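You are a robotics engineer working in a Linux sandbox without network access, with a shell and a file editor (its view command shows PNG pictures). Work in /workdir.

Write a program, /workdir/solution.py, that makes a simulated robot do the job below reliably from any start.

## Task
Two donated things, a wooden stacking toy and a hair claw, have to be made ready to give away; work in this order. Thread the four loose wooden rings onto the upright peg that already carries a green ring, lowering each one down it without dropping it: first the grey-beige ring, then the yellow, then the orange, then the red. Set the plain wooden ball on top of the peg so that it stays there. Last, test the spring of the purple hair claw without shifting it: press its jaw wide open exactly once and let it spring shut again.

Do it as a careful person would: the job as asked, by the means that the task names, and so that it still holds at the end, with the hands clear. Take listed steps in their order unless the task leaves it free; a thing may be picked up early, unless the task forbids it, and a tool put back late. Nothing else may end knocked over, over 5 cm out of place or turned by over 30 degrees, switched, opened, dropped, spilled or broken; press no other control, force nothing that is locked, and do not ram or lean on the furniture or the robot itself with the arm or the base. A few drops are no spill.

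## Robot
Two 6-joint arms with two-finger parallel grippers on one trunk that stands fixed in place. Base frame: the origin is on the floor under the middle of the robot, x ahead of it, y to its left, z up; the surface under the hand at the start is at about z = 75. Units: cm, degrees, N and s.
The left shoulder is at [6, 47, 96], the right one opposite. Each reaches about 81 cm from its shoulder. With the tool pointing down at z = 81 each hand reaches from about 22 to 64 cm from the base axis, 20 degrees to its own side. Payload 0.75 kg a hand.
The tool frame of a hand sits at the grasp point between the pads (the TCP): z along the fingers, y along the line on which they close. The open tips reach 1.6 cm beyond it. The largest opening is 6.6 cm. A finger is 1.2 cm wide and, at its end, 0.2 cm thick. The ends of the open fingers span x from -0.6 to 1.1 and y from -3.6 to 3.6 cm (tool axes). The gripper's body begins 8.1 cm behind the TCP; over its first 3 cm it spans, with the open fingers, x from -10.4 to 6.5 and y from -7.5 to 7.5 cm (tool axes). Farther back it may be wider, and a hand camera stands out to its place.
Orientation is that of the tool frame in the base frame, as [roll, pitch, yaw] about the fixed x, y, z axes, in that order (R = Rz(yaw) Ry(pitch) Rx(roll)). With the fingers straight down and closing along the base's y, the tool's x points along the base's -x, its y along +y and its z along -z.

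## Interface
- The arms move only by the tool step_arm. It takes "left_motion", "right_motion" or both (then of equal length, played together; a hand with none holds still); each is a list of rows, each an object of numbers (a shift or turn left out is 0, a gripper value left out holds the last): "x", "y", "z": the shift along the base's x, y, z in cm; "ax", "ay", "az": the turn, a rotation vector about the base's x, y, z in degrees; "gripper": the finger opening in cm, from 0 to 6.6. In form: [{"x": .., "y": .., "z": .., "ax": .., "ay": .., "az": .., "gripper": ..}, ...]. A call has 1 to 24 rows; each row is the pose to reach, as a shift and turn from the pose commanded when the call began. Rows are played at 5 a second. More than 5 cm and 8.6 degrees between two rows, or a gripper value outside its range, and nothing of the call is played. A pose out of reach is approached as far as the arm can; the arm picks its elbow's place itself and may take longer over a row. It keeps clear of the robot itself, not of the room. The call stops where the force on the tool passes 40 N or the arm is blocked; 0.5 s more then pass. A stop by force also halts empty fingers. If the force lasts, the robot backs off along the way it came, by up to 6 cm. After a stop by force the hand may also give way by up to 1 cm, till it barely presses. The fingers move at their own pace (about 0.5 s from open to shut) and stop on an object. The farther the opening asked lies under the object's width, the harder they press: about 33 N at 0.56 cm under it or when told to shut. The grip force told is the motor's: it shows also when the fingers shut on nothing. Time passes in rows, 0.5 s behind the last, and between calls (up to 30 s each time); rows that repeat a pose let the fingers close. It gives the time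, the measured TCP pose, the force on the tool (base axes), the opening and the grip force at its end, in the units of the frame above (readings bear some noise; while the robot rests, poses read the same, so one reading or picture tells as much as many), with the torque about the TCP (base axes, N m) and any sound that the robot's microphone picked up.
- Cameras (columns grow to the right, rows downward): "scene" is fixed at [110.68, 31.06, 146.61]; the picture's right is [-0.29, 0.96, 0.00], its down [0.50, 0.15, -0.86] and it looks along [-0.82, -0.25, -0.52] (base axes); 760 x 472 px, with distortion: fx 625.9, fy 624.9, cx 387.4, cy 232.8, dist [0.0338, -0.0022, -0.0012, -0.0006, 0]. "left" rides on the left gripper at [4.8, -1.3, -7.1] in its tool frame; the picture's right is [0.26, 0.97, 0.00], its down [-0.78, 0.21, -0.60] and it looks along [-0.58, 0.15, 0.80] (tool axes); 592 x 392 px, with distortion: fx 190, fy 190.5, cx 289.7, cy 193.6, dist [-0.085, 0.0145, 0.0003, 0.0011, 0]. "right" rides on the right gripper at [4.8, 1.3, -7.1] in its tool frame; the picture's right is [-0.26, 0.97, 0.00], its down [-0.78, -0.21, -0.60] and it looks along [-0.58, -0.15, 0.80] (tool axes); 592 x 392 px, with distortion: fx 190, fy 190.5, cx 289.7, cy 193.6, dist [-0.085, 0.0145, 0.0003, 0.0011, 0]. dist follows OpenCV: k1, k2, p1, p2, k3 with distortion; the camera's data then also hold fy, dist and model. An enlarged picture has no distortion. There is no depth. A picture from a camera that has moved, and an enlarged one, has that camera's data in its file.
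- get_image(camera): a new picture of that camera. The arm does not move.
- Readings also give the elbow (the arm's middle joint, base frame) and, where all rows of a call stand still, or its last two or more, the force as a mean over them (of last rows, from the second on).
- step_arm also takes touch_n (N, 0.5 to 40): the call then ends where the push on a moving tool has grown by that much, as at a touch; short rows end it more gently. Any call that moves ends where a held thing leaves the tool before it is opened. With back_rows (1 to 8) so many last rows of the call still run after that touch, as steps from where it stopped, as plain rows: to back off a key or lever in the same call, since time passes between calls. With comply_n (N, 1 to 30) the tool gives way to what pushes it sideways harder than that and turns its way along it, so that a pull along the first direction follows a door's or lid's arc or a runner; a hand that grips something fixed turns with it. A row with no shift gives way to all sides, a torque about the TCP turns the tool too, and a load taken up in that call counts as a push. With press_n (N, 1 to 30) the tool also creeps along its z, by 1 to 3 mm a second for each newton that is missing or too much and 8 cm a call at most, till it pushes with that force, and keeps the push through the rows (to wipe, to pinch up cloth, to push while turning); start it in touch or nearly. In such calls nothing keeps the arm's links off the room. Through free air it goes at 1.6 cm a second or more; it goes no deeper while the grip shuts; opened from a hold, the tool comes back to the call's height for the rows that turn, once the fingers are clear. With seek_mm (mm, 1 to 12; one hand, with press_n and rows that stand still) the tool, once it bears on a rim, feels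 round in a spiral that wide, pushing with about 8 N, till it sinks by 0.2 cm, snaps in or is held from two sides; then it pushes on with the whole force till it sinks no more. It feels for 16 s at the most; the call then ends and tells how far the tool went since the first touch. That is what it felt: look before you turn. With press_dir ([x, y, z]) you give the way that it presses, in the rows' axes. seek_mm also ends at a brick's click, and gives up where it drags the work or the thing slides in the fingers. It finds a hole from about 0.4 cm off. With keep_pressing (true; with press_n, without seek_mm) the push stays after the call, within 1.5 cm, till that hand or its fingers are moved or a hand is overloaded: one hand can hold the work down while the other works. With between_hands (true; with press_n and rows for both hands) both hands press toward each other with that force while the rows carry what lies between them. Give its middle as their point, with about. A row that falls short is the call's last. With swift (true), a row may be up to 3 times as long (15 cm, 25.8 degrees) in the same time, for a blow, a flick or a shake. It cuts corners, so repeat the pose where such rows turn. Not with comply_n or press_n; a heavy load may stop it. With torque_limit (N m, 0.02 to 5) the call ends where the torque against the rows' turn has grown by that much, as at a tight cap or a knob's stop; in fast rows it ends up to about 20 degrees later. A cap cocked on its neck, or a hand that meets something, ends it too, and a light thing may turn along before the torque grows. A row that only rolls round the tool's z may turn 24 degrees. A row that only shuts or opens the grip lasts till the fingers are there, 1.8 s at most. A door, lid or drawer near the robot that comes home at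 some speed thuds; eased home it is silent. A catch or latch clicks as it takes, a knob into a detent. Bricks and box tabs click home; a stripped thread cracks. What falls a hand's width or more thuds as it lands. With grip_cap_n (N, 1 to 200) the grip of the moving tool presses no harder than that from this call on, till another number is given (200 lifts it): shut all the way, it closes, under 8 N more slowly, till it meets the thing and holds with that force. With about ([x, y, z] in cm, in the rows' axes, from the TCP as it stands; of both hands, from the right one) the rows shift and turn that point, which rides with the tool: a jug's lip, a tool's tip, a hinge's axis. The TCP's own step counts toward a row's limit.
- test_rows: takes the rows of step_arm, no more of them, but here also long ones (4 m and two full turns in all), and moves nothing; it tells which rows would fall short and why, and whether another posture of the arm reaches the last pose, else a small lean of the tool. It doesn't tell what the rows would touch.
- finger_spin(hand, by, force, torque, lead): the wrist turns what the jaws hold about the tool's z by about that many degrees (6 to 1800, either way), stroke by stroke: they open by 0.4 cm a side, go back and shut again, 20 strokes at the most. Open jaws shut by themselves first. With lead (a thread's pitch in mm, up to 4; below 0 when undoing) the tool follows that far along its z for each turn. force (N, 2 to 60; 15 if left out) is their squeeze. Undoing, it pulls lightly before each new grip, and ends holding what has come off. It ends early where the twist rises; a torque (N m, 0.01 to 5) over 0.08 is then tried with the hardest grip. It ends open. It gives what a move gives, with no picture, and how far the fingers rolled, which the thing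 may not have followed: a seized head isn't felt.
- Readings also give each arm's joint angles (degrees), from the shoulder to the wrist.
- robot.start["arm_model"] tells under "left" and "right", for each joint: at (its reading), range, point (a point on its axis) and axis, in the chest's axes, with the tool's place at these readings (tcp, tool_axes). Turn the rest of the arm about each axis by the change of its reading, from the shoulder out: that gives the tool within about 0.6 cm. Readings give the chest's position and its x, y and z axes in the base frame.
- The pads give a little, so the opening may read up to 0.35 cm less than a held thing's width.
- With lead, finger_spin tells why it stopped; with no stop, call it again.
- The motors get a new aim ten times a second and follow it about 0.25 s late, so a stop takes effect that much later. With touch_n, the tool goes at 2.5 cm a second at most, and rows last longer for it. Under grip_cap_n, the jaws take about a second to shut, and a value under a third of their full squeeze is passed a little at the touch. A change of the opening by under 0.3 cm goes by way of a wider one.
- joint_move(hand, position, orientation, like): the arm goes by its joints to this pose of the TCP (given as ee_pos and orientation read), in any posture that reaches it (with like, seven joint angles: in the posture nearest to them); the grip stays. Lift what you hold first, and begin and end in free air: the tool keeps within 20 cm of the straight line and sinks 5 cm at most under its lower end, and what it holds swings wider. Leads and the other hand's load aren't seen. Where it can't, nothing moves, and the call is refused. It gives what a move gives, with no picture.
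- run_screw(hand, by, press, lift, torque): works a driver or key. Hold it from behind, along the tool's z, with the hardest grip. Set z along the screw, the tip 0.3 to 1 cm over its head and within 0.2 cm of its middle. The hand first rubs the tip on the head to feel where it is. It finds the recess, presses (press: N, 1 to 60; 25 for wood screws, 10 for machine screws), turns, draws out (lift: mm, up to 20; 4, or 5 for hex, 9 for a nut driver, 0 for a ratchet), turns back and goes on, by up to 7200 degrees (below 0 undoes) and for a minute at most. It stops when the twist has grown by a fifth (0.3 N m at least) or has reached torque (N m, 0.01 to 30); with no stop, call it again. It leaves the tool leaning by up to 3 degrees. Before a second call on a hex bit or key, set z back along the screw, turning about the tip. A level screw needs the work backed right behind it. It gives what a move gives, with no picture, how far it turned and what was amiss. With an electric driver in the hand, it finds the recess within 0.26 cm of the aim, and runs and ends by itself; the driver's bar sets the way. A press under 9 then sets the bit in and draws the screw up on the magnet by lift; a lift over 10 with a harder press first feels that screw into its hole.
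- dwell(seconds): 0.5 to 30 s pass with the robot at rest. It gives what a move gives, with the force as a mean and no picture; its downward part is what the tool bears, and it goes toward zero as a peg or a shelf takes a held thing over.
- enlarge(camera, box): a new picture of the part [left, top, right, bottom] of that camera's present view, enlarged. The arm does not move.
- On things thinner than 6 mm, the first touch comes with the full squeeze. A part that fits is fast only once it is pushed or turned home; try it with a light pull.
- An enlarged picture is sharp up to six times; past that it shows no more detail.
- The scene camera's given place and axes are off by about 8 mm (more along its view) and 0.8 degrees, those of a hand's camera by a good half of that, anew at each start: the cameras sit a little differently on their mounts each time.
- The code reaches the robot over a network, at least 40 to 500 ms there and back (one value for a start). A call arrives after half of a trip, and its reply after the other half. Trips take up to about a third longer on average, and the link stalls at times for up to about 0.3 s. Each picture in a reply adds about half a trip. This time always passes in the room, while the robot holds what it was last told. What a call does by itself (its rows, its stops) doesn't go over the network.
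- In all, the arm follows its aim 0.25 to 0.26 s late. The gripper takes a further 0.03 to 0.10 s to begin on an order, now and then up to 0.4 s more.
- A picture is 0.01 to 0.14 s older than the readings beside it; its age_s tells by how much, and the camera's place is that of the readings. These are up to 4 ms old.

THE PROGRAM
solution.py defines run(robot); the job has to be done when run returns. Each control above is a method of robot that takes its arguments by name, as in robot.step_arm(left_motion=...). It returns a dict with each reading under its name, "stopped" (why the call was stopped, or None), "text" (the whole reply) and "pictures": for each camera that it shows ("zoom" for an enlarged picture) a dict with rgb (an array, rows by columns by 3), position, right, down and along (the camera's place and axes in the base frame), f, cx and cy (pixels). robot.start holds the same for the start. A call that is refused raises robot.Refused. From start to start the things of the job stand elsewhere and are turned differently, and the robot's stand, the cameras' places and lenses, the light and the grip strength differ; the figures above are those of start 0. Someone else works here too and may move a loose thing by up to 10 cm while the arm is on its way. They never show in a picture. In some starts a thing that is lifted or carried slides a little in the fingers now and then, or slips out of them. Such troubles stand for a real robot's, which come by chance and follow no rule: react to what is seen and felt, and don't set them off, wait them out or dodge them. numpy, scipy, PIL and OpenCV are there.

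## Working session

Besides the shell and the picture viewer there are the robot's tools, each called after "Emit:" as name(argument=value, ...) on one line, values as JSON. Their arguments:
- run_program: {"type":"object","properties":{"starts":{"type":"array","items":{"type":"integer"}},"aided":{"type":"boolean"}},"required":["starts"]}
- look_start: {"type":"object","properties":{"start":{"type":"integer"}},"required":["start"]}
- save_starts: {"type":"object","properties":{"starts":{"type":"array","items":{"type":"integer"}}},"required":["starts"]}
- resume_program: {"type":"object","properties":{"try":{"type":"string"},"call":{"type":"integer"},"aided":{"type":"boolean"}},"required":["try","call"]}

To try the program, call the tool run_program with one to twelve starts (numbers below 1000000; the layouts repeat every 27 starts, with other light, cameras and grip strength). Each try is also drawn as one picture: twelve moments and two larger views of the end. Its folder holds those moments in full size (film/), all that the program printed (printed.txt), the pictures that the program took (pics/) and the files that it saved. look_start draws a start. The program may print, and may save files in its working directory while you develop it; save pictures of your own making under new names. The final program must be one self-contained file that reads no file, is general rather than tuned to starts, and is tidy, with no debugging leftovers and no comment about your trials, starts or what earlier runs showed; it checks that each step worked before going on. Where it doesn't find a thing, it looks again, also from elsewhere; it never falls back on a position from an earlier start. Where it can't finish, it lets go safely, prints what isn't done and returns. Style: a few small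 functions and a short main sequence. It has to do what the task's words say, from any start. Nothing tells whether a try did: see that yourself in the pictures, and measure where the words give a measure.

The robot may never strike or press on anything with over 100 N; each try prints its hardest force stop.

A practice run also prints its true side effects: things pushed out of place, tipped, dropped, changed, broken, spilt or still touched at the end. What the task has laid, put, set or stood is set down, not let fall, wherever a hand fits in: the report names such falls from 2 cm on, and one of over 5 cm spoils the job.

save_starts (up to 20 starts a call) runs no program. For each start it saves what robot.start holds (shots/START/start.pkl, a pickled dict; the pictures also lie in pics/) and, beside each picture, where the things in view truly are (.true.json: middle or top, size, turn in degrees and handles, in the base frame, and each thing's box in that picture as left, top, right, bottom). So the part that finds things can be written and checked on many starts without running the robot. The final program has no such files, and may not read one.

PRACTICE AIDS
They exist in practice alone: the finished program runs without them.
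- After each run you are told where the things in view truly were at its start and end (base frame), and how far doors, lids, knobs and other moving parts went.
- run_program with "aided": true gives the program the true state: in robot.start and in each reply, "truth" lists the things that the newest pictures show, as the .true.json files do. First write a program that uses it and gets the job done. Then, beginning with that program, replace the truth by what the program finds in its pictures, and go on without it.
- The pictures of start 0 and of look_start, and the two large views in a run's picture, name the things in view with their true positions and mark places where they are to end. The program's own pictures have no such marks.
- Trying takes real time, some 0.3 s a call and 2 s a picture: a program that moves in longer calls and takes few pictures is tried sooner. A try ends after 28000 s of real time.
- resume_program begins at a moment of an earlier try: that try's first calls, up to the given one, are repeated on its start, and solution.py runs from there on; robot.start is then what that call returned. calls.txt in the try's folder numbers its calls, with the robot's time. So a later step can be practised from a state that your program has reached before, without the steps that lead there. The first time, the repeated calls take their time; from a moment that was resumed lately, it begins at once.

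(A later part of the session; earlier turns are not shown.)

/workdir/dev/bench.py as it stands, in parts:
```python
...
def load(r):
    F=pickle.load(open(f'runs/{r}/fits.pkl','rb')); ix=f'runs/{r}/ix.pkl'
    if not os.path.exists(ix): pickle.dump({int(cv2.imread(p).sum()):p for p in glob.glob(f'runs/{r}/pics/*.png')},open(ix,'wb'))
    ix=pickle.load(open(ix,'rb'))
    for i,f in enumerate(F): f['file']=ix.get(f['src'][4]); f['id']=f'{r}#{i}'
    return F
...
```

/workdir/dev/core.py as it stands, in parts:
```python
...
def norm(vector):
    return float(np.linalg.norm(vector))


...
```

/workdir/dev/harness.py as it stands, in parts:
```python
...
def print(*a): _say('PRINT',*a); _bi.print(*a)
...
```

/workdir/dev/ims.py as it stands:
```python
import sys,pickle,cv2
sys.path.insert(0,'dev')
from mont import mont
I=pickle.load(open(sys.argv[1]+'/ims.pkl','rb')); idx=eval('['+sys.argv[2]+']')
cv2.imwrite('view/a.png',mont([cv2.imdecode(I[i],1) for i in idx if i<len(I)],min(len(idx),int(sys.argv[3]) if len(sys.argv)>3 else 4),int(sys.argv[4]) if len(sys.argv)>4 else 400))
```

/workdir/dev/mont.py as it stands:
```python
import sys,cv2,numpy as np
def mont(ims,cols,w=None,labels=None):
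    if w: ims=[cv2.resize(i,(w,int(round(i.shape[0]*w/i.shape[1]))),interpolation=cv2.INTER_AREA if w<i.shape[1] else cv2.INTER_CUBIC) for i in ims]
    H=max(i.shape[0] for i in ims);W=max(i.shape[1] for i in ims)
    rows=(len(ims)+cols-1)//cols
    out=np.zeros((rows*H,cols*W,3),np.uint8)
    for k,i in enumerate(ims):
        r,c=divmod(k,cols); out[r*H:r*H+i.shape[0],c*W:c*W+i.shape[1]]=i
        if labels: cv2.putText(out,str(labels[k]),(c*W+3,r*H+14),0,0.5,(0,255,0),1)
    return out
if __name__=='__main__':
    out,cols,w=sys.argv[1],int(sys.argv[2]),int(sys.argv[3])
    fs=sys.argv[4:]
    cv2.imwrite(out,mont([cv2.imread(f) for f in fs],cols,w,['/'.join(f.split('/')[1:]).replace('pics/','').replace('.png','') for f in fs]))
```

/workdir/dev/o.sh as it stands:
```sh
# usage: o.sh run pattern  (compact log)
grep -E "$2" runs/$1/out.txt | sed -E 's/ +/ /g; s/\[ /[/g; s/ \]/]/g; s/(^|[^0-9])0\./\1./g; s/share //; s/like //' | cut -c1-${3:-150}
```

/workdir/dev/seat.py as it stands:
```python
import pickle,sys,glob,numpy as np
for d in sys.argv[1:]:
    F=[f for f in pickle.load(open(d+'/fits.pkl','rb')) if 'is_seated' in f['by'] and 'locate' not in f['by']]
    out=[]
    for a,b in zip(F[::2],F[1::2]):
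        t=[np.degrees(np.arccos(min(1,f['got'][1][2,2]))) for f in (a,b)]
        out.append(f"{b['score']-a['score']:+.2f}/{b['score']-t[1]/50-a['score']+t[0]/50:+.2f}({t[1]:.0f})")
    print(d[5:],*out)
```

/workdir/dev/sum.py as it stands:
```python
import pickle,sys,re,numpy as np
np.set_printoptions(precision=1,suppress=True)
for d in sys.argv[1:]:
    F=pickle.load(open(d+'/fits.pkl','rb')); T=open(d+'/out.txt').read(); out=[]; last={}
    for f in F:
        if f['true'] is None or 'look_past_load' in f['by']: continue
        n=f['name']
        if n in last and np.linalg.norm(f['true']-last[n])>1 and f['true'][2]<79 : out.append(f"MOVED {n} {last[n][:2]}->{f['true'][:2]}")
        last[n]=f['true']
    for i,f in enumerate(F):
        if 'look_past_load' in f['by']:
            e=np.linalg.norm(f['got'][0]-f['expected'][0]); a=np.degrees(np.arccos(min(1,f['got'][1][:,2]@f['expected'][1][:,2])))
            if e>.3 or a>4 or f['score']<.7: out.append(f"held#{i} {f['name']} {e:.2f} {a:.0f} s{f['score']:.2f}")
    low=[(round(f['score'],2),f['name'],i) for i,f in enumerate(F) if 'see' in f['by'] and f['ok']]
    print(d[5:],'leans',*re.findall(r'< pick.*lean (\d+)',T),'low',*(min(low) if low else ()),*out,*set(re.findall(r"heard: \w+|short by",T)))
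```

Emit:
run_program(starts=[10,15,18,19,20,21,25,26], aided=true)

```text
start 10: the program ran to its end; ended at 346 s after 219 calls; force stops 0; side effects: none; picture: runs/022_start10/film.png
truly, at the start (base frame, cm): stacking ring middle [53.7, -22.8, 75.9], turned 74.0 degrees; stacking peg middle [34.0, -28.0, 81.3], turned -90.0 degrees; stacking ring middle [37.5, -18.7, 75.9], turned 33.0 degrees; stacking ring middle [32.9, -36.9, 75.9], turned 100.0 degrees; stacking ring middle [24.1, -30.7, 75.9], turned 105.0 degrees; wooden ball middle [56.4, -7.6, 77.2], turned 89.0 degrees; hair claw jaw middle [30.8, -5.0, 76.7], turned to -0.0 degrees (shut 0.0, open 60.0); packing card middle [42.0, 54.0, 75.0], turned -90.0 degrees; ink pad middle [54.0, 50.0, 75.8], turned -90.0 degrees; stacking ring middle [34.0, -28.0, 77.7], turned -90.0 degrees; rubber stamp middle [52.0, 60.0, 78.9], turned -90.0 degrees; gift box lid middle [49.9, 22.0, 83.9], turned -88.0 degrees; nail polish bottle cap middle [48.1, -61.7, 79.5], turned -90.0 degrees; nail polish bottle cap middle [47.5, -64.7, 79.5], turned -90.0 degrees; nail polish bottle cap middle [45.1, -66.8, 79.5], turned -90.0 degrees; nail polish bottle cap middle [52.3, -60.5, 79.5], turned -90.0 degrees
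truly, at the end (base frame, cm): stacking ring middle [33.9, -28.1, 79.6], turned 91.0 degrees; stacking peg middle [34.0, -28.0, 81.3], turned -90.0 degrees; stacking ring middle [33.9, -28.2, 81.4], turned 137.0 degrees; stacking ring middle [33.8, -28.1, 83.3], turned 35.0 degrees; stacking ring middle [33.9, -28.1, 85.1], turned 168.0 degrees; wooden ball middle [33.9, -28.1, 88.3], turned 84.0 degrees; hair claw jaw middle [30.8, -4.9, 76.7], turned to -0.0 degrees (shut 0.0, open 60.0); hair claw middle [28.3, -4.9, 77.2], turned -90.0 degrees; stacking ring middle [34.0, -28.0, 77.7], turned -90.0 degrees; packing card middle [42.0, 54.0, 75.0], turned -90.0 degrees; ink pad middle [54.0, 50.0, 75.8], turned -90.0 degrees; gift box lid middle [49.9, 22.0, 83.9], turned -88.0 degrees; rubber stamp middle [52.0, 60.0, 78.9], turned -90.0 degrees; gift box middle [49.9, 22.0, 79.8], turned -88.0 degrees; kitchen scale tare button middle [63.4, 46.5, 76.9], slid to -0.0 (shut 0.0, open 0.2); song book middle [51.1, -38.0, 75.6], turned -102.0 degrees
truly, parts that move: hair claw jaw turns from 0 (shut) to 60 (open) degrees: -0 at the start, -0 to 60 on the way, -0 at the end; kitchen scale tare button slides from 0 (shut) to 2 (open) mm: -0 at the start, -0 to -0 on the way, -0 at the end; rear wheels turns from 0 (shut) to 360 (open) degrees: -0 at the start, -0 to -0 on the way, -0 at the end

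start 15: the program ran to its end; ended at 392 s after 217 calls; force stops 0; side effects: none; picture: runs/022_start15/film.png
truly, at the start (base frame, cm): stacking ring middle [61.3, -17.2, 75.9], turned -33.0 degrees; stacking peg middle [44.0, -23.0, 81.3], turned -90.0 degrees; stacking ring middle [47.0, -11.3, 75.9], turned 166.0 degrees; stacking ring middle [44.9, -31.8, 75.9], turned 155.0 degrees; stacking ring middle [33.4, -26.4, 75.9], turned 93.0 degrees; wooden ball middle [52.6, 2.3, 77.2], turned -150.0 degrees; hair claw jaw middle [40.8, 0.0, 76.7], turned to -0.0 degrees (shut 0.0, open 60.0); stacking ring middle [44.0, -23.0, 77.7], turned -90.0 degrees; hair claw middle [38.4, 0.0, 77.2], turned -90.0 degrees; song book middle [61.1, -33.0, 75.6], turned -102.0 degrees; nail polish bottle cap middle [58.1, -56.7, 79.5], turned -90.0 degrees
truly, at the end (base frame, cm): stacking ring middle [43.7, -23.2, 79.6], turned -61.0 degrees; stacking peg middle [43.9, -23.1, 81.3], turned -90.0 degrees; stacking ring middle [43.7, -23.2, 81.4], turned 143.0 degrees; stacking ring middle [43.9, -23.2, 83.3], turned 106.0 degrees; stacking ring middle [43.9, -23.3, 85.1], turned 159.0 degrees; wooden ball middle [43.9, -23.2, 88.3], turned 173.0 degrees; hair claw jaw middle [40.8, 0.2, 76.7], turned to -0.0 degrees (shut 0.0, open 60.0); hair claw middle [38.4, 0.2, 77.2], turned -90.0 degrees; stacking ring middle [43.9, -23.1, 77.7], turned -90.0 degrees; gift box lid middle [59.9, 27.0, 83.9], turned -88.0 degrees; gift box middle [59.9, 27.0, 79.8], turned -88.0 degrees; packing card middle [52.0, 59.0, 75.0], turned -90.0 degrees; ink pad middle [64.0, 55.0, 75.8], turned -90.0 degrees; rubber stamp middle [62.0, 65.0, 78.9],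 turned -90.0 degrees; song book middle [61.1, -33.0, 75.6], turned -102.0 degrees
truly, parts that move: hair claw jaw turns from 0 (shut) to 60 (open) degrees: -0 at the start, -0 to 60 on the way, -0 at the end; rear wheels turns from 0 (shut) to 360 (open) degrees: -0 at the start, -0 to -0 on the way, -0 at the end; front wheels turns from 0 (shut) to 360 (open) degrees: -0 at the start, -0 to -0 on the way, -0 at the end

start 18: the program ran to its end; ended at 391 s after 230 calls; force stops 0; side effects: none; picture: runs/022_start18/film.png
truly, at the start (base frame, cm): stacking ring middle [52.5, -16.0, 75.9], turned -122.0 degrees; stacking peg middle [37.0, -23.1, 81.3], turned -91.0 degrees; stacking ring middle [41.1, -8.4, 75.9], turned 163.0 degrees; stacking ring middle [34.7, -33.4, 75.9], turned -129.0 degrees; stacking ring middle [23.8, -19.4, 75.9], turned 114.0 degrees; wooden ball middle [63.5, -9.1, 77.2], turned -3.0 degrees; hair claw jaw middle [35.8, 0.0, 76.7], turned to -0.0 degrees (shut 0.0, open 60.0); gift box lid middle [54.9, 27.0, 83.9], turned -88.0 degrees; packing card middle [47.0, 59.0, 75.0], turned -90.0 degrees; ink pad middle [59.0, 55.0, 75.8], turned -90.0 degrees; gift box middle [54.9, 27.0, 79.8], turned -88.0 degrees; rubber stamp middle [57.0, 65.0, 78.9], turned -90.0 degrees; kitchen scale tare button middle [68.4, 51.5, 76.9], slid to -0.0 (shut 0.0, open 0.2); stacking ring middle [37.0, -23.1, 77.7], turned -91.0 degrees; nail polish bottle cap middle [53.1, -56.7, 79.5], turned -90.0 degrees
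truly, at the end (base frame, cm): stacking ring middle [36.9, -23.0, 79.6], turned -99.0 degrees; stacking peg middle [37.0, -23.1, 81.3], turned -91.0 degrees; stacking ring middle [37.0, -23.1, 81.4], turned 94.0 degrees; stacking ring middle [36.8, -23.1, 83.3], turned 163.0 degrees; stacking ring middle [36.9, -23.0, 85.1], turned 14.0 degrees; wooden ball middle [36.9, -23.0, 88.3], turned -18.0 degrees; hair claw jaw middle [35.8, 0.1, 76.7], turned to -0.0 degrees (shut 0.0, open 60.0); hair claw middle [33.4, 0.2, 77.2], turned -91.0 degrees; stacking ring middle [37.0, -23.1, 77.7], turned -91.0 degrees; gift box lid middle [54.9, 27.0, 83.9], turned -88.0 degrees; packing card middle [47.0, 59.0, 75.0], turned -90.0 degrees; ink pad middle [59.0, 55.0, 75.8], turned -90.0 degrees; gift box middle [54.9, 27.0, 79.8], turned -88.0 degrees; rubber stamp middle [57.0, 65.0, 78.9], turned -90.0 degrees; kitchen scale tare button middle [68.4, 51.5, 76.9], slid to -0.0 (shut 0.0, open 0.2); song book middle [56.1, -33.0, 75.6], turned -102.0 degrees
truly, parts that move: hair claw jaw turns from 0 (shut) to 60 (open) degrees: -0 at the start, -0 to 60 on the way, -0 at the end; kitchen scale tare button slides from 0 (shut) to 2 (open) mm: -0 at the start, -0 to -0 on the way, -0 at the end; rear wheels turns from 0 (shut) to 360 (open) degrees: -0 at the start, -0 to -0 on the way, -0 at the end; front wheels turns from 0 (shut) to 360 (open) degrees: -0 at the start, -0 to -0 on the way, -0 at the end

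start 19: the program ran to its end; ended at 358 s after 208 calls; force stops 0; side effects: none; picture: runs/022_start19/film.png
truly, at the start (base frame, cm): stacking ring middle [62.4, -16.8, 75.9], turned 86.0 degrees; stacking peg middle [42.2, -25.1, 81.3], turned 93.0 degrees; stacking ring middle [46.4, -14.9, 75.9], turned 177.0 degrees; stacking ring middle [36.7, -36.4, 75.9], turned 171.0 degrees; stacking ring middle [33.1, -20.4, 75.9], turned 71.0 degrees; wooden ball middle [53.1, 3.0, 77.2], turned 55.0 degrees; hair claw jaw middle [40.8, 0.0, 76.7], turned to -0.0 degrees (shut 0.0, open 60.0); hair claw middle [38.4, 0.0, 77.2], turned -90.0 degrees; stacking ring middle [42.2, -25.1, 77.7], turned 93.0 degrees; nail polish bottle cap middle [58.1, -56.7, 79.5], turned -90.0 degrees; nail polish bottle cap middle [57.5, -59.7, 79.5], turned -90.0 degrees; nail polish bottle cap middle [55.1, -61.8, 79.5], turned -90.0 degrees; nail polish bottle cap middle [62.3, -55.5, 79.5], turned -90.0 degrees; nail polish bottle cap middle [52.7, -63.9, 79.5], turned -90.0 degrees; nail polish bottle cap middle [60.8, -58.2, 79.5], turned -90.0 degrees; song book middle [61.1, -33.0, 75.6], turned -102.0 degrees
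truly, at the end (base frame, cm): stacking ring middle [42.1, -25.3, 79.6], turned 92.0 degrees; stacking peg middle [42.2, -25.1, 81.3], turned 92.0 degrees; stacking ring middle [42.0, -25.2, 81.4], turned 170.0 degrees; stacking ring middle [42.0, -25.3, 83.3], turned 114.0 degrees; stacking ring middle [42.0, -25.2, 85.1], turned 127.0 degrees; wooden ball middle [42.1, -25.2, 88.3], turned 40.0 degrees; hair claw jaw middle [40.7, 0.1, 76.7], turned to -0.0 degrees (shut 0.0, open 60.0); hair claw middle [38.3, 0.1, 77.2], turned -90.0 degrees; stacking ring middle [42.2, -25.2, 77.7], turned 92.0 degrees; gift box lid middle [59.9, 27.0, 83.9], turned -88.0 degrees; gift box middle [59.9, 27.0, 79.8], turned -88.0 degrees; packing card middle [52.0, 59.0, 75.0], turned -90.0 degrees; ink pad middle [64.0, 55.0, 75.8], turned -90.0 degrees; rubber stamp middle [62.0, 65.0, 78.9], turned -90.0 degrees; song book middle [61.1, -33.0, 75.6], turned -102.0 degrees
truly, parts that move: hair claw jaw turns from 0 (shut) to 60 (open) degrees: -0 at the start, -0 to 60 on the way, -0 at the end; rear wheels turns from 0 (shut) to 360 (open) degrees: -0 at the start, -0 to -0 on the way, -0 at the end; front wheels turns from 0 (shut) to 360 (open) degrees: -0 at the start, -0 to -0 on the way, -0 at the end
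Trying again: the grey-beige ring is not where it was.

start 20: the program ran to its end; ended at 404 s after 238 calls; force stops 0; side effects: none; picture: runs/022_start20/film.png
truly, at the start (base frame, cm): stacking ring middle [53.4, -17.3, 75.9], turned -99.0 degrees; stacking peg middle [34.4, -25.3, 81.3], turned 171.0 degrees; stacking ring middle [39.2, -8.5, 75.9], turned -116.0 degrees; stacking ring middle [34.0, -37.5, 75.9], turned 105.0 degrees; stacking ring middle [25.1, -29.4, 75.9], turned -81.0 degrees; wooden ball middle [49.7, 0.1, 77.2], turned 152.0 degrees; hair claw jaw middle [30.8, 0.0, 76.7], turned to -0.0 degrees (shut 0.0, open 60.0); gift box lid middle [49.9, 27.0, 83.9], turned -88.0 degrees; packing card middle [42.0, 59.0, 75.0], turned -90.0 degrees; ink pad middle [54.0, 55.0, 75.8], turned -90.0 degrees; rubber stamp middle [52.0, 65.0, 78.9], turned -90.0 degrees; gift box middle [49.9, 27.0, 79.8], turned -88.0 degrees; kitchen scale tare button middle [63.4, 51.5, 76.9], slid to -0.0 (shut 0.0, open 0.2); stacking ring middle [34.4, -25.3, 77.7], turned 171.0 degrees; kitchen scale middle [72.0, 57.0, 75.9], turned -90.0 degrees
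truly, at the end (base frame, cm): stacking ring middle [34.2, -25.6, 79.6], turned -112.0 degrees; stacking peg middle [34.3, -25.4, 81.3], turned 172.0 degrees; stacking ring middle [34.1, -25.6, 81.4], turned -87.0 degrees; stacking ring middle [34.2, -25.6, 83.3], turned 41.0 degrees; stacking ring middle [34.2, -25.6, 85.1], turned 144.0 degrees; wooden ball middle [34.2, -25.5, 88.3], turned 144.0 degrees; hair claw jaw middle [30.8, 0.1, 76.7], turned to -0.0 degrees (shut 0.0, open 60.0); hair claw middle [28.4, 0.1, 77.2], turned -90.0 degrees; gift box lid middle [49.9, 27.0, 83.9], turned -88.0 degrees; packing card middle [42.0, 59.0, 75.0], turned -90.0 degrees; ink pad middle [54.0, 55.0, 75.8], turned -90.0 degrees; stacking ring middle [34.3, -25.4, 77.7], turned 172.0 degrees; rubber stamp middle [52.0, 65.0, 78.9], turned -90.0 degrees; gift box middle [49.9, 27.0, 79.8], turned -88.0 degrees; kitchen scale tare button middle [63.4, 51.5, 76.9], slid to -0.0 (shut 0.0, open 0.2); kitchen scale middle [72.0, 57.0, 75.9], turned -90.0 degrees
truly, parts that move: hair claw jaw turns from 0 (shut) to 60 (open) degrees: -0 at the start, -0 to 60 on the way, -0 at the end; kitchen scale tare button slides from 0 (shut) to 2 (open) mm: -0 at the start, -0 to -0 on the way, -0 at the end; rear wheels turns from 0 (shut) to 360 (open) degrees: -0 at the start, -0 to -0 on the way, -0 at the end; front wheels turns from 0 (shut) to 360 (open) degrees: -0 at the start, -0 to -0 on the way, -0 at the end
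Trying again: the ball is not where it was.

start 21: the program ran to its end; ended at 449 s after 296 calls; force stops 0; side effects: none; picture: runs/022_start21/film.png
truly, at the start (base frame, cm): stacking ring middle [49.3, -17.6, 75.9], turned -61.0 degrees; stacking peg middle [32.6, -25.1, 81.3], turned -78.0 degrees; stacking ring middle [38.8, -15.5, 75.9], turned -120.0 degrees; stacking ring middle [34.0, -34.1, 75.9], turned -27.0 degrees; stacking ring middle [23.5, -22.9, 75.9], turned 0.0 degrees; wooden ball middle [44.8, 5.3, 77.2], turned -89.0 degrees; hair claw jaw middle [30.8, 0.0, 76.7], turned to -0.0 degrees (shut 0.0, open 60.0); gift box lid middle [49.9, 27.0, 83.9], turned -88.0 degrees; packing card middle [42.0, 59.0, 75.0], turned -90.0 degrees; ink pad middle [54.0, 55.0, 75.8], turned -90.0 degrees; rubber stamp middle [52.0, 65.0, 78.9], turned -90.0 degrees; gift box middle [49.9, 27.0, 79.8], turned -88.0 degrees; kitchen scale tare button middle [63.4, 51.5, 76.9], slid to -0.0 (shut 0.0, open 0.2); stacking ring middle [32.6, -25.1, 77.7], turned -78.0 degrees; kitchen scale middle [72.0, 57.0, 75.9], turned -90.0 degrees
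truly, at the end (base frame, cm): stacking ring middle [32.3, -25.2, 79.6], turned -22.0 degrees; stacking peg middle [32.5, -25.1, 81.3], turned -78.0 degrees; stacking ring middle [32.3, -25.1, 81.4], turned -2.0 degrees; stacking ring middle [32.4, -25.1, 83.3], turned -92.0 degrees; stacking ring middle [32.3, -25.1, 85.1], turned -114.0 degrees; wooden ball middle [32.3, -25.1, 88.3], turned -93.0 degrees; hair claw jaw middle [30.3, 0.0, 76.7], turned to -0.0 degrees (shut 0.0, open 60.0); hair claw middle [27.9, 0.0, 77.2], turned -91.0 degrees; gift box lid middle [49.9, 27.0, 83.9], turned -88.0 degrees; stacking ring middle [32.5, -25.1, 77.7], turned -78.0 degrees; packing card middle [42.0, 59.0, 75.0], turned -90.0 degrees; ink pad middle [54.0, 55.0, 75.8], turned -90.0 degrees; rubber stamp middle [52.0, 65.0, 78.9], turned -90.0 degrees; gift box middle [49.9, 27.0, 79.8], turned -88.0 degrees; kitchen scale tare button middle [63.4, 51.5, 76.9], slid to -0.0 (shut 0.0, open 0.2); kitchen scale middle [72.0, 57.0, 75.9], turned -90.0 degrees
truly, parts that move: hair claw jaw turns from 0 (shut) to 60 (open) degrees: -0 at the start, -0 to 60 on the way, -0 at the end; kitchen scale tare button slides from 0 (shut) to 2 (open) mm: -0 at the start, -0 to -0 on the way, -0 at the end; front wheels turns from 0 (shut) to 360 (open) degrees: -0 at the start, -0 to -0 on the way, -0 at the end; rear wheels turns from 0 (shut) to 360 (open) degrees: -0 at the start, -0 to -0 on the way, -0 at the end

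start 25: the program ran to its end; ended at 427 s after 300 calls; force stops 0; side effects: none; picture: runs/022_start25/film.png
truly, at the start (base frame, cm): stacking ring middle [54.7, -17.9, 75.9], turned -137.0 degrees; stacking peg middle [35.1, -23.3, 81.3], turned 79.0 degrees; stacking ring middle [37.0, -13.0, 75.9], turned -90.0 degrees; stacking ring middle [24.9, -32.4, 75.9], turned 10.0 degrees; stacking ring middle [22.5, -22.3, 75.9], turned -102.0 degrees; wooden ball middle [57.3, -8.0, 77.2], turned 31.0 degrees; hair claw jaw middle [30.8, 0.0, 76.7], turned to -0.0 degrees (shut 0.0, open 60.0); hair claw middle [28.4, 0.0, 77.2], turned -90.0 degrees; stacking ring middle [35.1, -23.3, 77.7], turned 79.0 degrees; gift box lid middle [49.9, 27.0, 83.9], turned -88.0 degrees; gift box middle [49.9, 27.0, 79.8], turned -88.0 degrees
truly, at the end (base frame, cm): stacking ring middle [34.9, -23.3, 79.6], turned -116.0 degrees; stacking peg middle [35.0, -23.3, 81.3], turned 80.0 degrees; stacking ring middle [34.9, -23.3, 81.4], turned 4.0 degrees; stacking ring middle [34.9, -23.2, 83.3], turned -80.0 degrees; stacking ring middle [34.9, -23.3, 85.1], turned 140.0 degrees; wooden ball middle [34.9, -23.3, 88.3], turned 45.0 degrees; hair claw jaw middle [30.5, 0.0, 76.7], turned to -0.0 degrees (shut 0.0, open 60.0); hair claw middle [28.1, 0.0, 77.2], turned -90.0 degrees; stacking ring middle [35.0, -23.3, 77.7], turned 80.0 degrees; gift box lid middle [49.9, 27.0, 83.9], turned -88.0 degrees; packing card middle [42.0, 59.0, 75.0], turned -90.0 degrees; ink pad middle [54.0, 55.0, 75.8], turned -90.0 degrees; gift box middle [49.9, 27.0, 79.8], turned -88.0 degrees; rubber stamp middle [52.0, 65.0, 78.9], turned -90.0 degrees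; song book middle [51.1, -33.0, 75.6], turned -102.0 degrees
truly, parts that move: hair claw jaw turns from 0 (shut) to 60 (open) degrees: -0 at the start, -0 to 60 on the way, -0 at the end; rear wheels turns from 0 (shut) to 360 (open) degrees: -0 at the start, -0 to -0 on the way, -0 at the end; front wheels turns from 0 (shut) to 360 (open) degrees: -0 at the start, -0 to -0 on the way, -0 at the end

start 26: the program ran to its end; ended at 400 s after 218 calls; force stops 0; side effects: none; picture: runs/022_start26/film.png
truly, at the start (base frame, cm): stacking ring middle [59.2, -16.1, 75.9], turned -84.0 degrees; stacking peg middle [39.0, -23.0, 81.3], turned -90.0 degrees; stacking ring middle [41.3, -13.1, 75.9], turned 85.0 degrees; stacking ring middle [36.6, -32.8, 75.9], turned 149.0 degrees; stacking ring middle [30.3, -24.6, 75.9], turned -132.0 degrees; wooden ball middle [52.1, -6.6, 77.2], turned 165.0 degrees; hair claw jaw middle [35.8, 0.0, 76.7], turned to -0.0 degrees (shut 0.0, open 60.0); hair claw middle [33.4, 0.0, 77.2], turned -90.0 degrees; stacking ring middle [39.0, -23.0, 77.7], turned -90.0 degrees; gift box lid middle [54.9, 27.0, 83.9], turned -88.0 degrees
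truly, at the end (base frame, cm): stacking ring middle [39.0, -23.1, 79.6], turned -78.0 degrees; stacking peg middle [39.0, -23.0, 81.3], turned -90.0 degrees; stacking ring middle [39.2, -22.9, 81.4], turned -172.0 degrees; stacking ring middle [39.2, -23.1, 83.3], turned 93.0 degrees; stacking ring middle [39.1, -23.0, 85.1], turned -70.0 degrees; wooden ball middle [39.1, -23.1, 88.3], turned 161.0 degrees; hair claw jaw middle [35.8, 0.0, 76.7], turned to -0.0 degrees (shut 0.0, open 60.0); hair claw middle [33.3, 0.0, 77.2], turned -90.0 degrees; stacking ring middle [39.0, -23.0, 77.7], turned -90.0 degrees; gift box lid middle [54.9, 27.0, 83.9], turned -88.0 degrees; packing card middle [47.0, 59.0, 75.0], turned -90.0 degrees; gift box middle [54.9, 27.0, 79.8], turned -88.0 degrees; ink pad middle [59.0, 55.0, 75.8], turned -90.0 degrees; rubber stamp middle [57.0, 65.0, 78.9], turned -90.0 degrees; song book middle [56.1, -33.0, 75.6], turned -102.0 degrees
truly, parts that move: hair claw jaw turns from 0 (shut) to 60 (open) degrees: -0 at the start, -0 to 60 on the way, -0 at the end; rear wheels turns from 0 (shut) to 360 (open) degrees: -0 at the start, -0 to -0 on the way, -0 at the end; front wheels turns from 0 (shut) to 360 (open) degrees: -0 at the start, -0 to -0 on the way, -0 at the end
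```

```bash
cd /workdir; python3 dev/sum.py runs/022*; python3 dev/seat.py runs/022* | cut -c1-32
```

```text
022_start10 leans 20 20 20 15 30 low 0.84 peg 133 heard: thud short by
022_start15 leans 25 14 20 20 35 low 0.79 peg 84 held#106 red 0.09 4 s1.00 held#132 ball 0.07 0 s0.68 held#134 ball 0.01 0 s0.66 heard: thud
022_start18 leans 19 19 20 20 35 low 0.81 peg 154 heard: thud short by
022_start19 leans 19 15 20 20 34 low 0.83 peg 151 MOVED grey-beige [ 62.4 -16.8]->[ 57.9 -20.6] heard: thud
022_start20 leans 20 20 20 10 29 low 0.82 peg 155 heard: thud short by
022_start21 leans 20 20 20 15 30 low 0.84 ball 161 heard: thud short by
022_start25 leans 20 20 20 20 30 low 0.84 peg 129 held#83 orange 0.03 5 s1.00 heard: thud short by
022_start26 leans 25 20 20 25 25 low 0.82 peg 107 heard: thud
022_start10 +0.03/+0.12(0) +0.20
022_start15 +0.02/+0.11(0) +0.17
022_start18 -0.17/-0.18(1) +0.07
022_start19 +0.03/+0.11(0) +0.18
022_start20 +0.04/+0.14(0) +0.19
022_start21 +0.01/+0.10(0) +0.18
022_start25 +0.04/+0.13(0) +0.18
022_start26 +0.05/+0.15(0) +0.17
```

```bash
cd /workdir && sh dev/o.sh 022_start20 'PRINT|fit#[0-9]+ ball' 130 | sed 's/true.*//' | grep -B3 -A6 PRINT; sh dev/o.sh 022_start15 'fit#1[23][0-9] ball' 100| sed 's/true.*//'; sh dev/o.sh 022_start18 'fit#[0-9]+ grey' 100 | sed 's/true.*//'| head -8; n=$(sh dev/o.sh 022_start20 'PRINT|fit#[0-9]+ ball' | grep -B1 PRINT | head -1 | sed -E 's/.*#([0-9]+).*/\1/'); python3 dev/ims.py runs/022_start20 "$n" 1 420; cp view/a.png view/b1.png; python3 dev/ims.py runs/022_start15 "132" 1 420; cp view/a.png view/b2.png;  python3 dev/ims.py runs/022_start18 "12" 1 420; cp view/a.png view/b3.png; python3 dev/mont.py view/c.png 3 480 view/b1.png view/b2.png view/b3.png
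```

```text
142 223s fit#110 ball .61 .74 ok d [-.03 -.03 .02] [. . -.] err [-18.45 -55.98 .43] 
176 287s fit#130 ball .61 .70 ok d [-.08 -.02 -.03] [. . -.] err [-18.5 -55.98 .38] 
177 287s fit#132 ball .29 .58 NO d [-.12 -.76 .97] [-. . -.] err [-18.54 -56.71 1.38] 
177 287s PRINT Trying again: the ball is not where it was.
178 287s fit#134 ball .55 .84 ok d [.08 -.21 -.19] [-. . -.] err [-.02 -.71 -.19] 
178 287s fit#135 ball .65 .70 ok d [-.29 -.24 .46] [. . -.] err [-18.39 -55.94 .46] 
178 287s fit#136 ball .44 .51 NO d [.29 -.15 .37] [. -. .] err [27.79 -13.45 .37] 
182 298s fit#141 ball 1.00 1.00 ok d [.31 .09 -.04] [-. -. .] err [.61 .39 -.04] 
185 303s fit#144 ball .55 .62 NO d [-.47 -.67 .07] [-. . -.] err [.14 -.28 .03] 
185 303s fit#145 ball .52 .81 NO d [-.3 -.18 -.16] [-. . -.] err [-. -.68 -.16] 
169 301s fit#121 ball .95 .99 ok d [.94 .4 .45] [-. . -.] err [.54 .35 -.08] 
172 307s fit#122 ball .95 .98 ok d [-.73 .14 .06] [. -. -.] err [-.18 .49 -.01] 
175 312s fit#123 ball .85 .99 ok d [-.12 . -.03] [. -. -.] err [-.31 .5 -.04] 
177 315s fit#124 ball .90 .98 ok d [-.1 -.03 -.03] [. -. -.] err [-.4 .46 -.07] 
179 317s fit#125 ball .88 .92 ok d [-.05 .02 .07] [. . .] err [-.45 .48 .] 
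183 327s fit#126 ball .97 .65 ok d [-.01 -.08 -.02] [. -. -.] err [-.36 .6 .3] 
185 332s fit#128 ball .96 .40 ok d [-.01 -.01 .] [-. . .] err [-.51 .75 .32] 
187 336s fit#130 ball .90 .52 ok d [.01 . -.01] [-. -. .] err [-.54 .83 .25] 
189 341s fit#132 ball .81 .41 ok d [-.07 -.01 .01] [-. . .] err [-.7 .86 .28] 
191 345s fit#134 ball .82 .35 ok d [. -. -.] [-. . .] err [-.62 .85 .28] 
 1 0s fit#1 grey-beige .87 .99 ok d [.3 -.02 .] [.3 2.1 -.] err [-2.2 -1.22 .03] 
 11 13s fit#13 grey-beige .47 .41 NO d [-.11 .18 .02] [1. -2.3 .] err [5.39 -12.22 .04] 
 11 13s fit#14 grey-beige .56 .57 NO d [.5 -.13 .21] [-1.9 .4 -.] err [-.8 -.13 .24] 
 11 13s fit#15 grey-beige .28 .39 NO d [-.06 .2 -.13] [.2 .5 -.] err [3.44 -20.6 -.1] 
 15 23s fit#26 grey-beige .95 .99 ok d [-.16 -.07 .08] [.2 -.7 -.] err [-.26 1.53 .11] 
 18 27s fit#33 grey-beige .87 .99 ok d [.18 -1.5 -.59] [.3 1.7 .] err [-.09 .03 -.48] 
 21 30s fit#40 grey-beige .87 .99 ok d [.19 -1.5 -.6] [.2 1.6 -.] err [-.07 .04 -.5] 
 22 30s fit#46 grey-beige 1.00 1.00 ok d [.33 -1.47 -.23] [.4 .1 .] err [.07 .07 -.12] 
```

View /workdir/view/c.png

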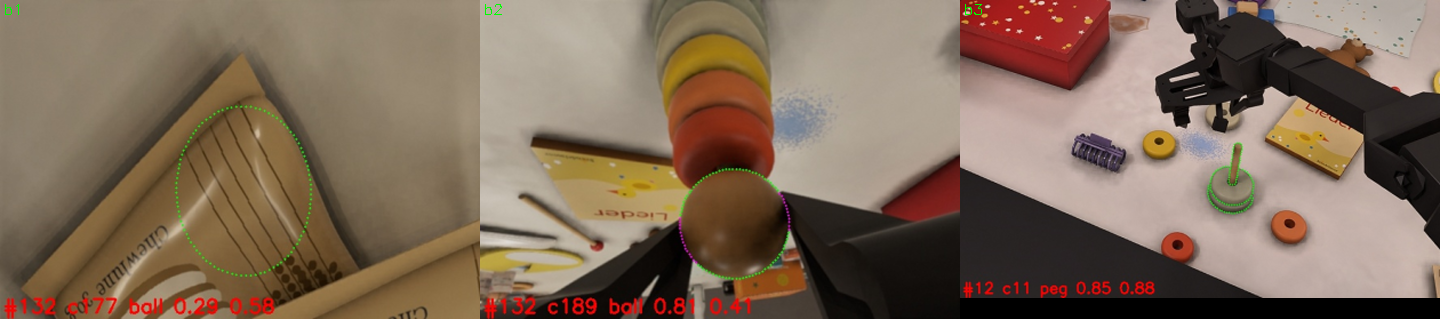

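```bash
cd /workdir && python3 - <<'E'
import pickle,glob,numpy as np,collections
T=collections.defaultdict(list);Fa=collections.defaultdict(list)
for d in glob.glob('runs/01[35]*')+glob.glob('runs/02[12]*'):
    for f in pickle.load(open(d+'/fits.pkl','rb')):
        if 'find' in f['by'] and f['true'] is not None:
            (T if np.linalg.norm(f['got'][0]-f['true'])<4.2 else Fa)[f['name']].append(round(float(f['score']),2))
for n in T: print(n,len(T[n]),'true low',sorted(T[n])[:12],'| false',len(Fa[n]),sorted(Fa[n])[-4:])
E
sh dev/o.sh 021_start6 'fit#(5[0-9]|6[0-4]) yellow|fit#1(0[0-9]) red' 120; sh dev/o.sh 021_start24 'fit#1(1[7-9]|2[0-3]) red' 120;  sh dev/o.sh 022_start25 'fit#8[0-7] orange' 120
```

```text
peg 39 true low [0.45, 0.53, 0.56, 0.6, 0.63, 0.75, 0.75, 0.75, 0.76, 0.78, 0.79, 0.8] | false 17 [0.47, 0.47, 0.48, 0.52]
grey-beige 52 true low [0.49, 0.56, 0.59, 0.85, 0.86, 0.87, 0.87, 0.87, 0.87, 0.87, 0.88, 0.88] | false 9 [0.34, 0.4, 0.45, 0.49]
yellow 48 true low [0.55, 0.9, 0.95, 0.96, 0.96, 0.97, 0.98, 0.99, 0.99, 0.99, 1.0, 1.0] | false 11 [0.37, 0.38, 0.39, 0.44]
orange 54 true low [0.39, 0.47, 0.49, 0.52, 0.53, 0.76, 0.91, 0.92, 0.92, 0.94, 0.95, 0.95] | false 16 [0.47, 0.48, 0.53, 0.55]
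red 50 true low [0.45, 0.53, 0.56, 0.57, 0.77, 0.79, 0.85, 0.85, 0.86, 0.87, 0.87, 0.87] | false 0 []
ball 77 true low [0.58, 0.58, 0.59, 0.59, 0.59, 0.59, 0.59, 0.59, 0.6, 0.6, 0.6, 0.6] | false 96 [0.67, 0.67, 0.68, 0.75]
claw 47 true low [0.4, 0.68, 0.68, 0.71, 0.73, 0.77, 0.77, 0.77, 0.77, 0.78, 0.78, 0.79] | false 0 []
 54 97s fit#53 yellow 1.00 1.00 ok d [-.86 1.08 .22] [2.3 2.7 .] err [-1.03 1.38 -.2] true [42.0, -13.0, 75.9] tilt 0
 56 102s fit#54 yellow 1.00 1.00 ok d [.63 -.33 -.03] [2.8 3.3 .] err [-.4 1.04 -.23] true [42.0, -13.0, 75.9] tilt 0
 58 104s fit#55 yellow 1.00 1.00 ok d [.17 -.1 .04] [2.5 3.2 -.] err [-.23 .94 -.19] true [42.0, -13.0, 75.9] tilt 0
 60 107s fit#56 yellow 1.00 1.00 ok d [.09 -.07 .05] [2.6 3.4 .] err [-.14 .87 -.15] true [42.0, -13.0, 75.9] tilt 0
 62 109s fit#57 yellow .99 1.00 ok d [.04 -.03 -.] [2.7 3.4 -.] err [-.1 .84 -.15] true [42.0, -13.0, 75.9] tilt 0
 66 119s fit#58 yellow 1.00 1.00 ok d [.03 .01 .] [-4.7 1. -.] err [-.12 .64 .07] true [39.4, -21.2, 93.6] tilt 6
 69 124s fit#60 yellow 1.00 1.00 ok d [-. -. .] [-. -.1 .] err [-.21 .65 .17] true [40.8, -20.0, 90.5] tilt 3
 73 130s fit#62 yellow 1.00 1.00 ok d [. . -.] [.1 . .] err [-.22 .59 .16] true [38.0, -22.0, 88.9] tilt 3
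 76 136s fit#64 yellow 1.00 1.00 ok d [. . -.] [. -. .] err [-.29 .68 .14] true [38.1, -22.1, 87.4] tilt 3
124 221s fit#102 red .99 1.00 ok d [-1.28 .64 -.11] [2. 3. .] err [-1.07 1.49 -.3] true [26.9, -22.1, 75.9] tilt 0
126 226s fit#103 red 1.00 1.00 ok d [.18 -.22 -.02] [2.5 4.6 .] err [-.89 1.27 -.33] true [26.9, -22.1, 75.9] tilt 0
128 228s fit#104 red 1.00 1.00 ok d [.1 -.14 -.] [2.4 4.8 .] err [-.79 1.13 -.33] true [26.9, -22.1, 75.9] tilt 0
130 231s fit#105 red 1.00 1.00 ok d [.1 -.07 .04] [2.5 5. -.] err [-.69 1.06 -.29] true [26.9, -22.1, 75.9] tilt 0
132 233s fit#106 red 1.00 1.00 ok d [-.01 .01 .03] [2.5 5.1 .] err [-.7 1.07 -.27] true [26.9, -22.1, 75.9] tilt 0
136 242s fit#107 red 1.00 1.00 ok d [.04 -. .02] [-4.5 4.1 .] err [-.08 .57 .02] true [39.0, -21.5, 94.8] tilt 6
138 246s fit#109 red 1.00 1.00 ok d [. . -.] [. -.1 .] err [-.27 .72 .18] true [40.8, -20.2, 89.8] tilt 1
136 221s fit#117 red 1.00 1.00 ok d [.02 -.03 .01] [2.3 -.4 -.] err [.08 .45 .18] true [25.3, -31.7, 75.9] tilt 0
138 223s fit#118 red 1.00 1.00 ok d [.02 -.02 -.] [2.4 -.4 -.] err [.1 .42 .18] true [25.3, -31.7, 75.9] tilt 0
142 233s fit#119 red .97 1.00 ok d [-.3 -.13 .] [.5 -1.8 .] err [.3 -.43 -.36] true [34.4, -26.0, 95.2] tilt 1
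144 238s fit#121 red 1.00 1.00 ok d [-. . .] [-. -. -.] err [.31 -.37 -.4] true [38.9, -23.9, 90.1] tilt 0
152 250s fit#123 red .99 1.00 ok d [.01 . -.] [. -. -.] err [.33 -.41 -.37] true [36.6, -25.0, 89.1] tilt 0
 92 177s fit#80 orange 1.00 1.00 ok d [-.06 -.02 -.05] [-3.2 -3. .] err [.54 -.09 -.02] true [24.9, -32.4, 75.9] tilt 0
 94 180s fit#81 orange 1.00 1.00 ok d [-.11 -.01 -.01] [-3.6 -2.9 .] err [.43 -.1 -.03] true [24.9, -32.4, 75.9] tilt 0
 96 182s fit#82 orange 1.00 1.00 ok d [-.02 -.02 .01] [-3.7 -2.9 -.] err [.41 -.11 -.02] true [24.9, -32.4, 75.9] tilt 0
100 192s fit#83 orange 1.00 1.00 ok d [.01 -.01 -.02] [-3.2 4.1 .] err [-.17 .23 .23] true [36.2, -22.3, 94.6] tilt 6
103 198s fit#85 orange 1.00 .99 ok d [-. . .] [-. . .] err [-.01 .05 .28] true [37.5, -21.0, 90.0] tilt 1
111 213s fit#87 orange 1.00 1.00 ok d [.01 . .] [.1 -.1 .] err [-.01 .1 .32] true [35.1, -23.4, 89.0] tilt 1
```

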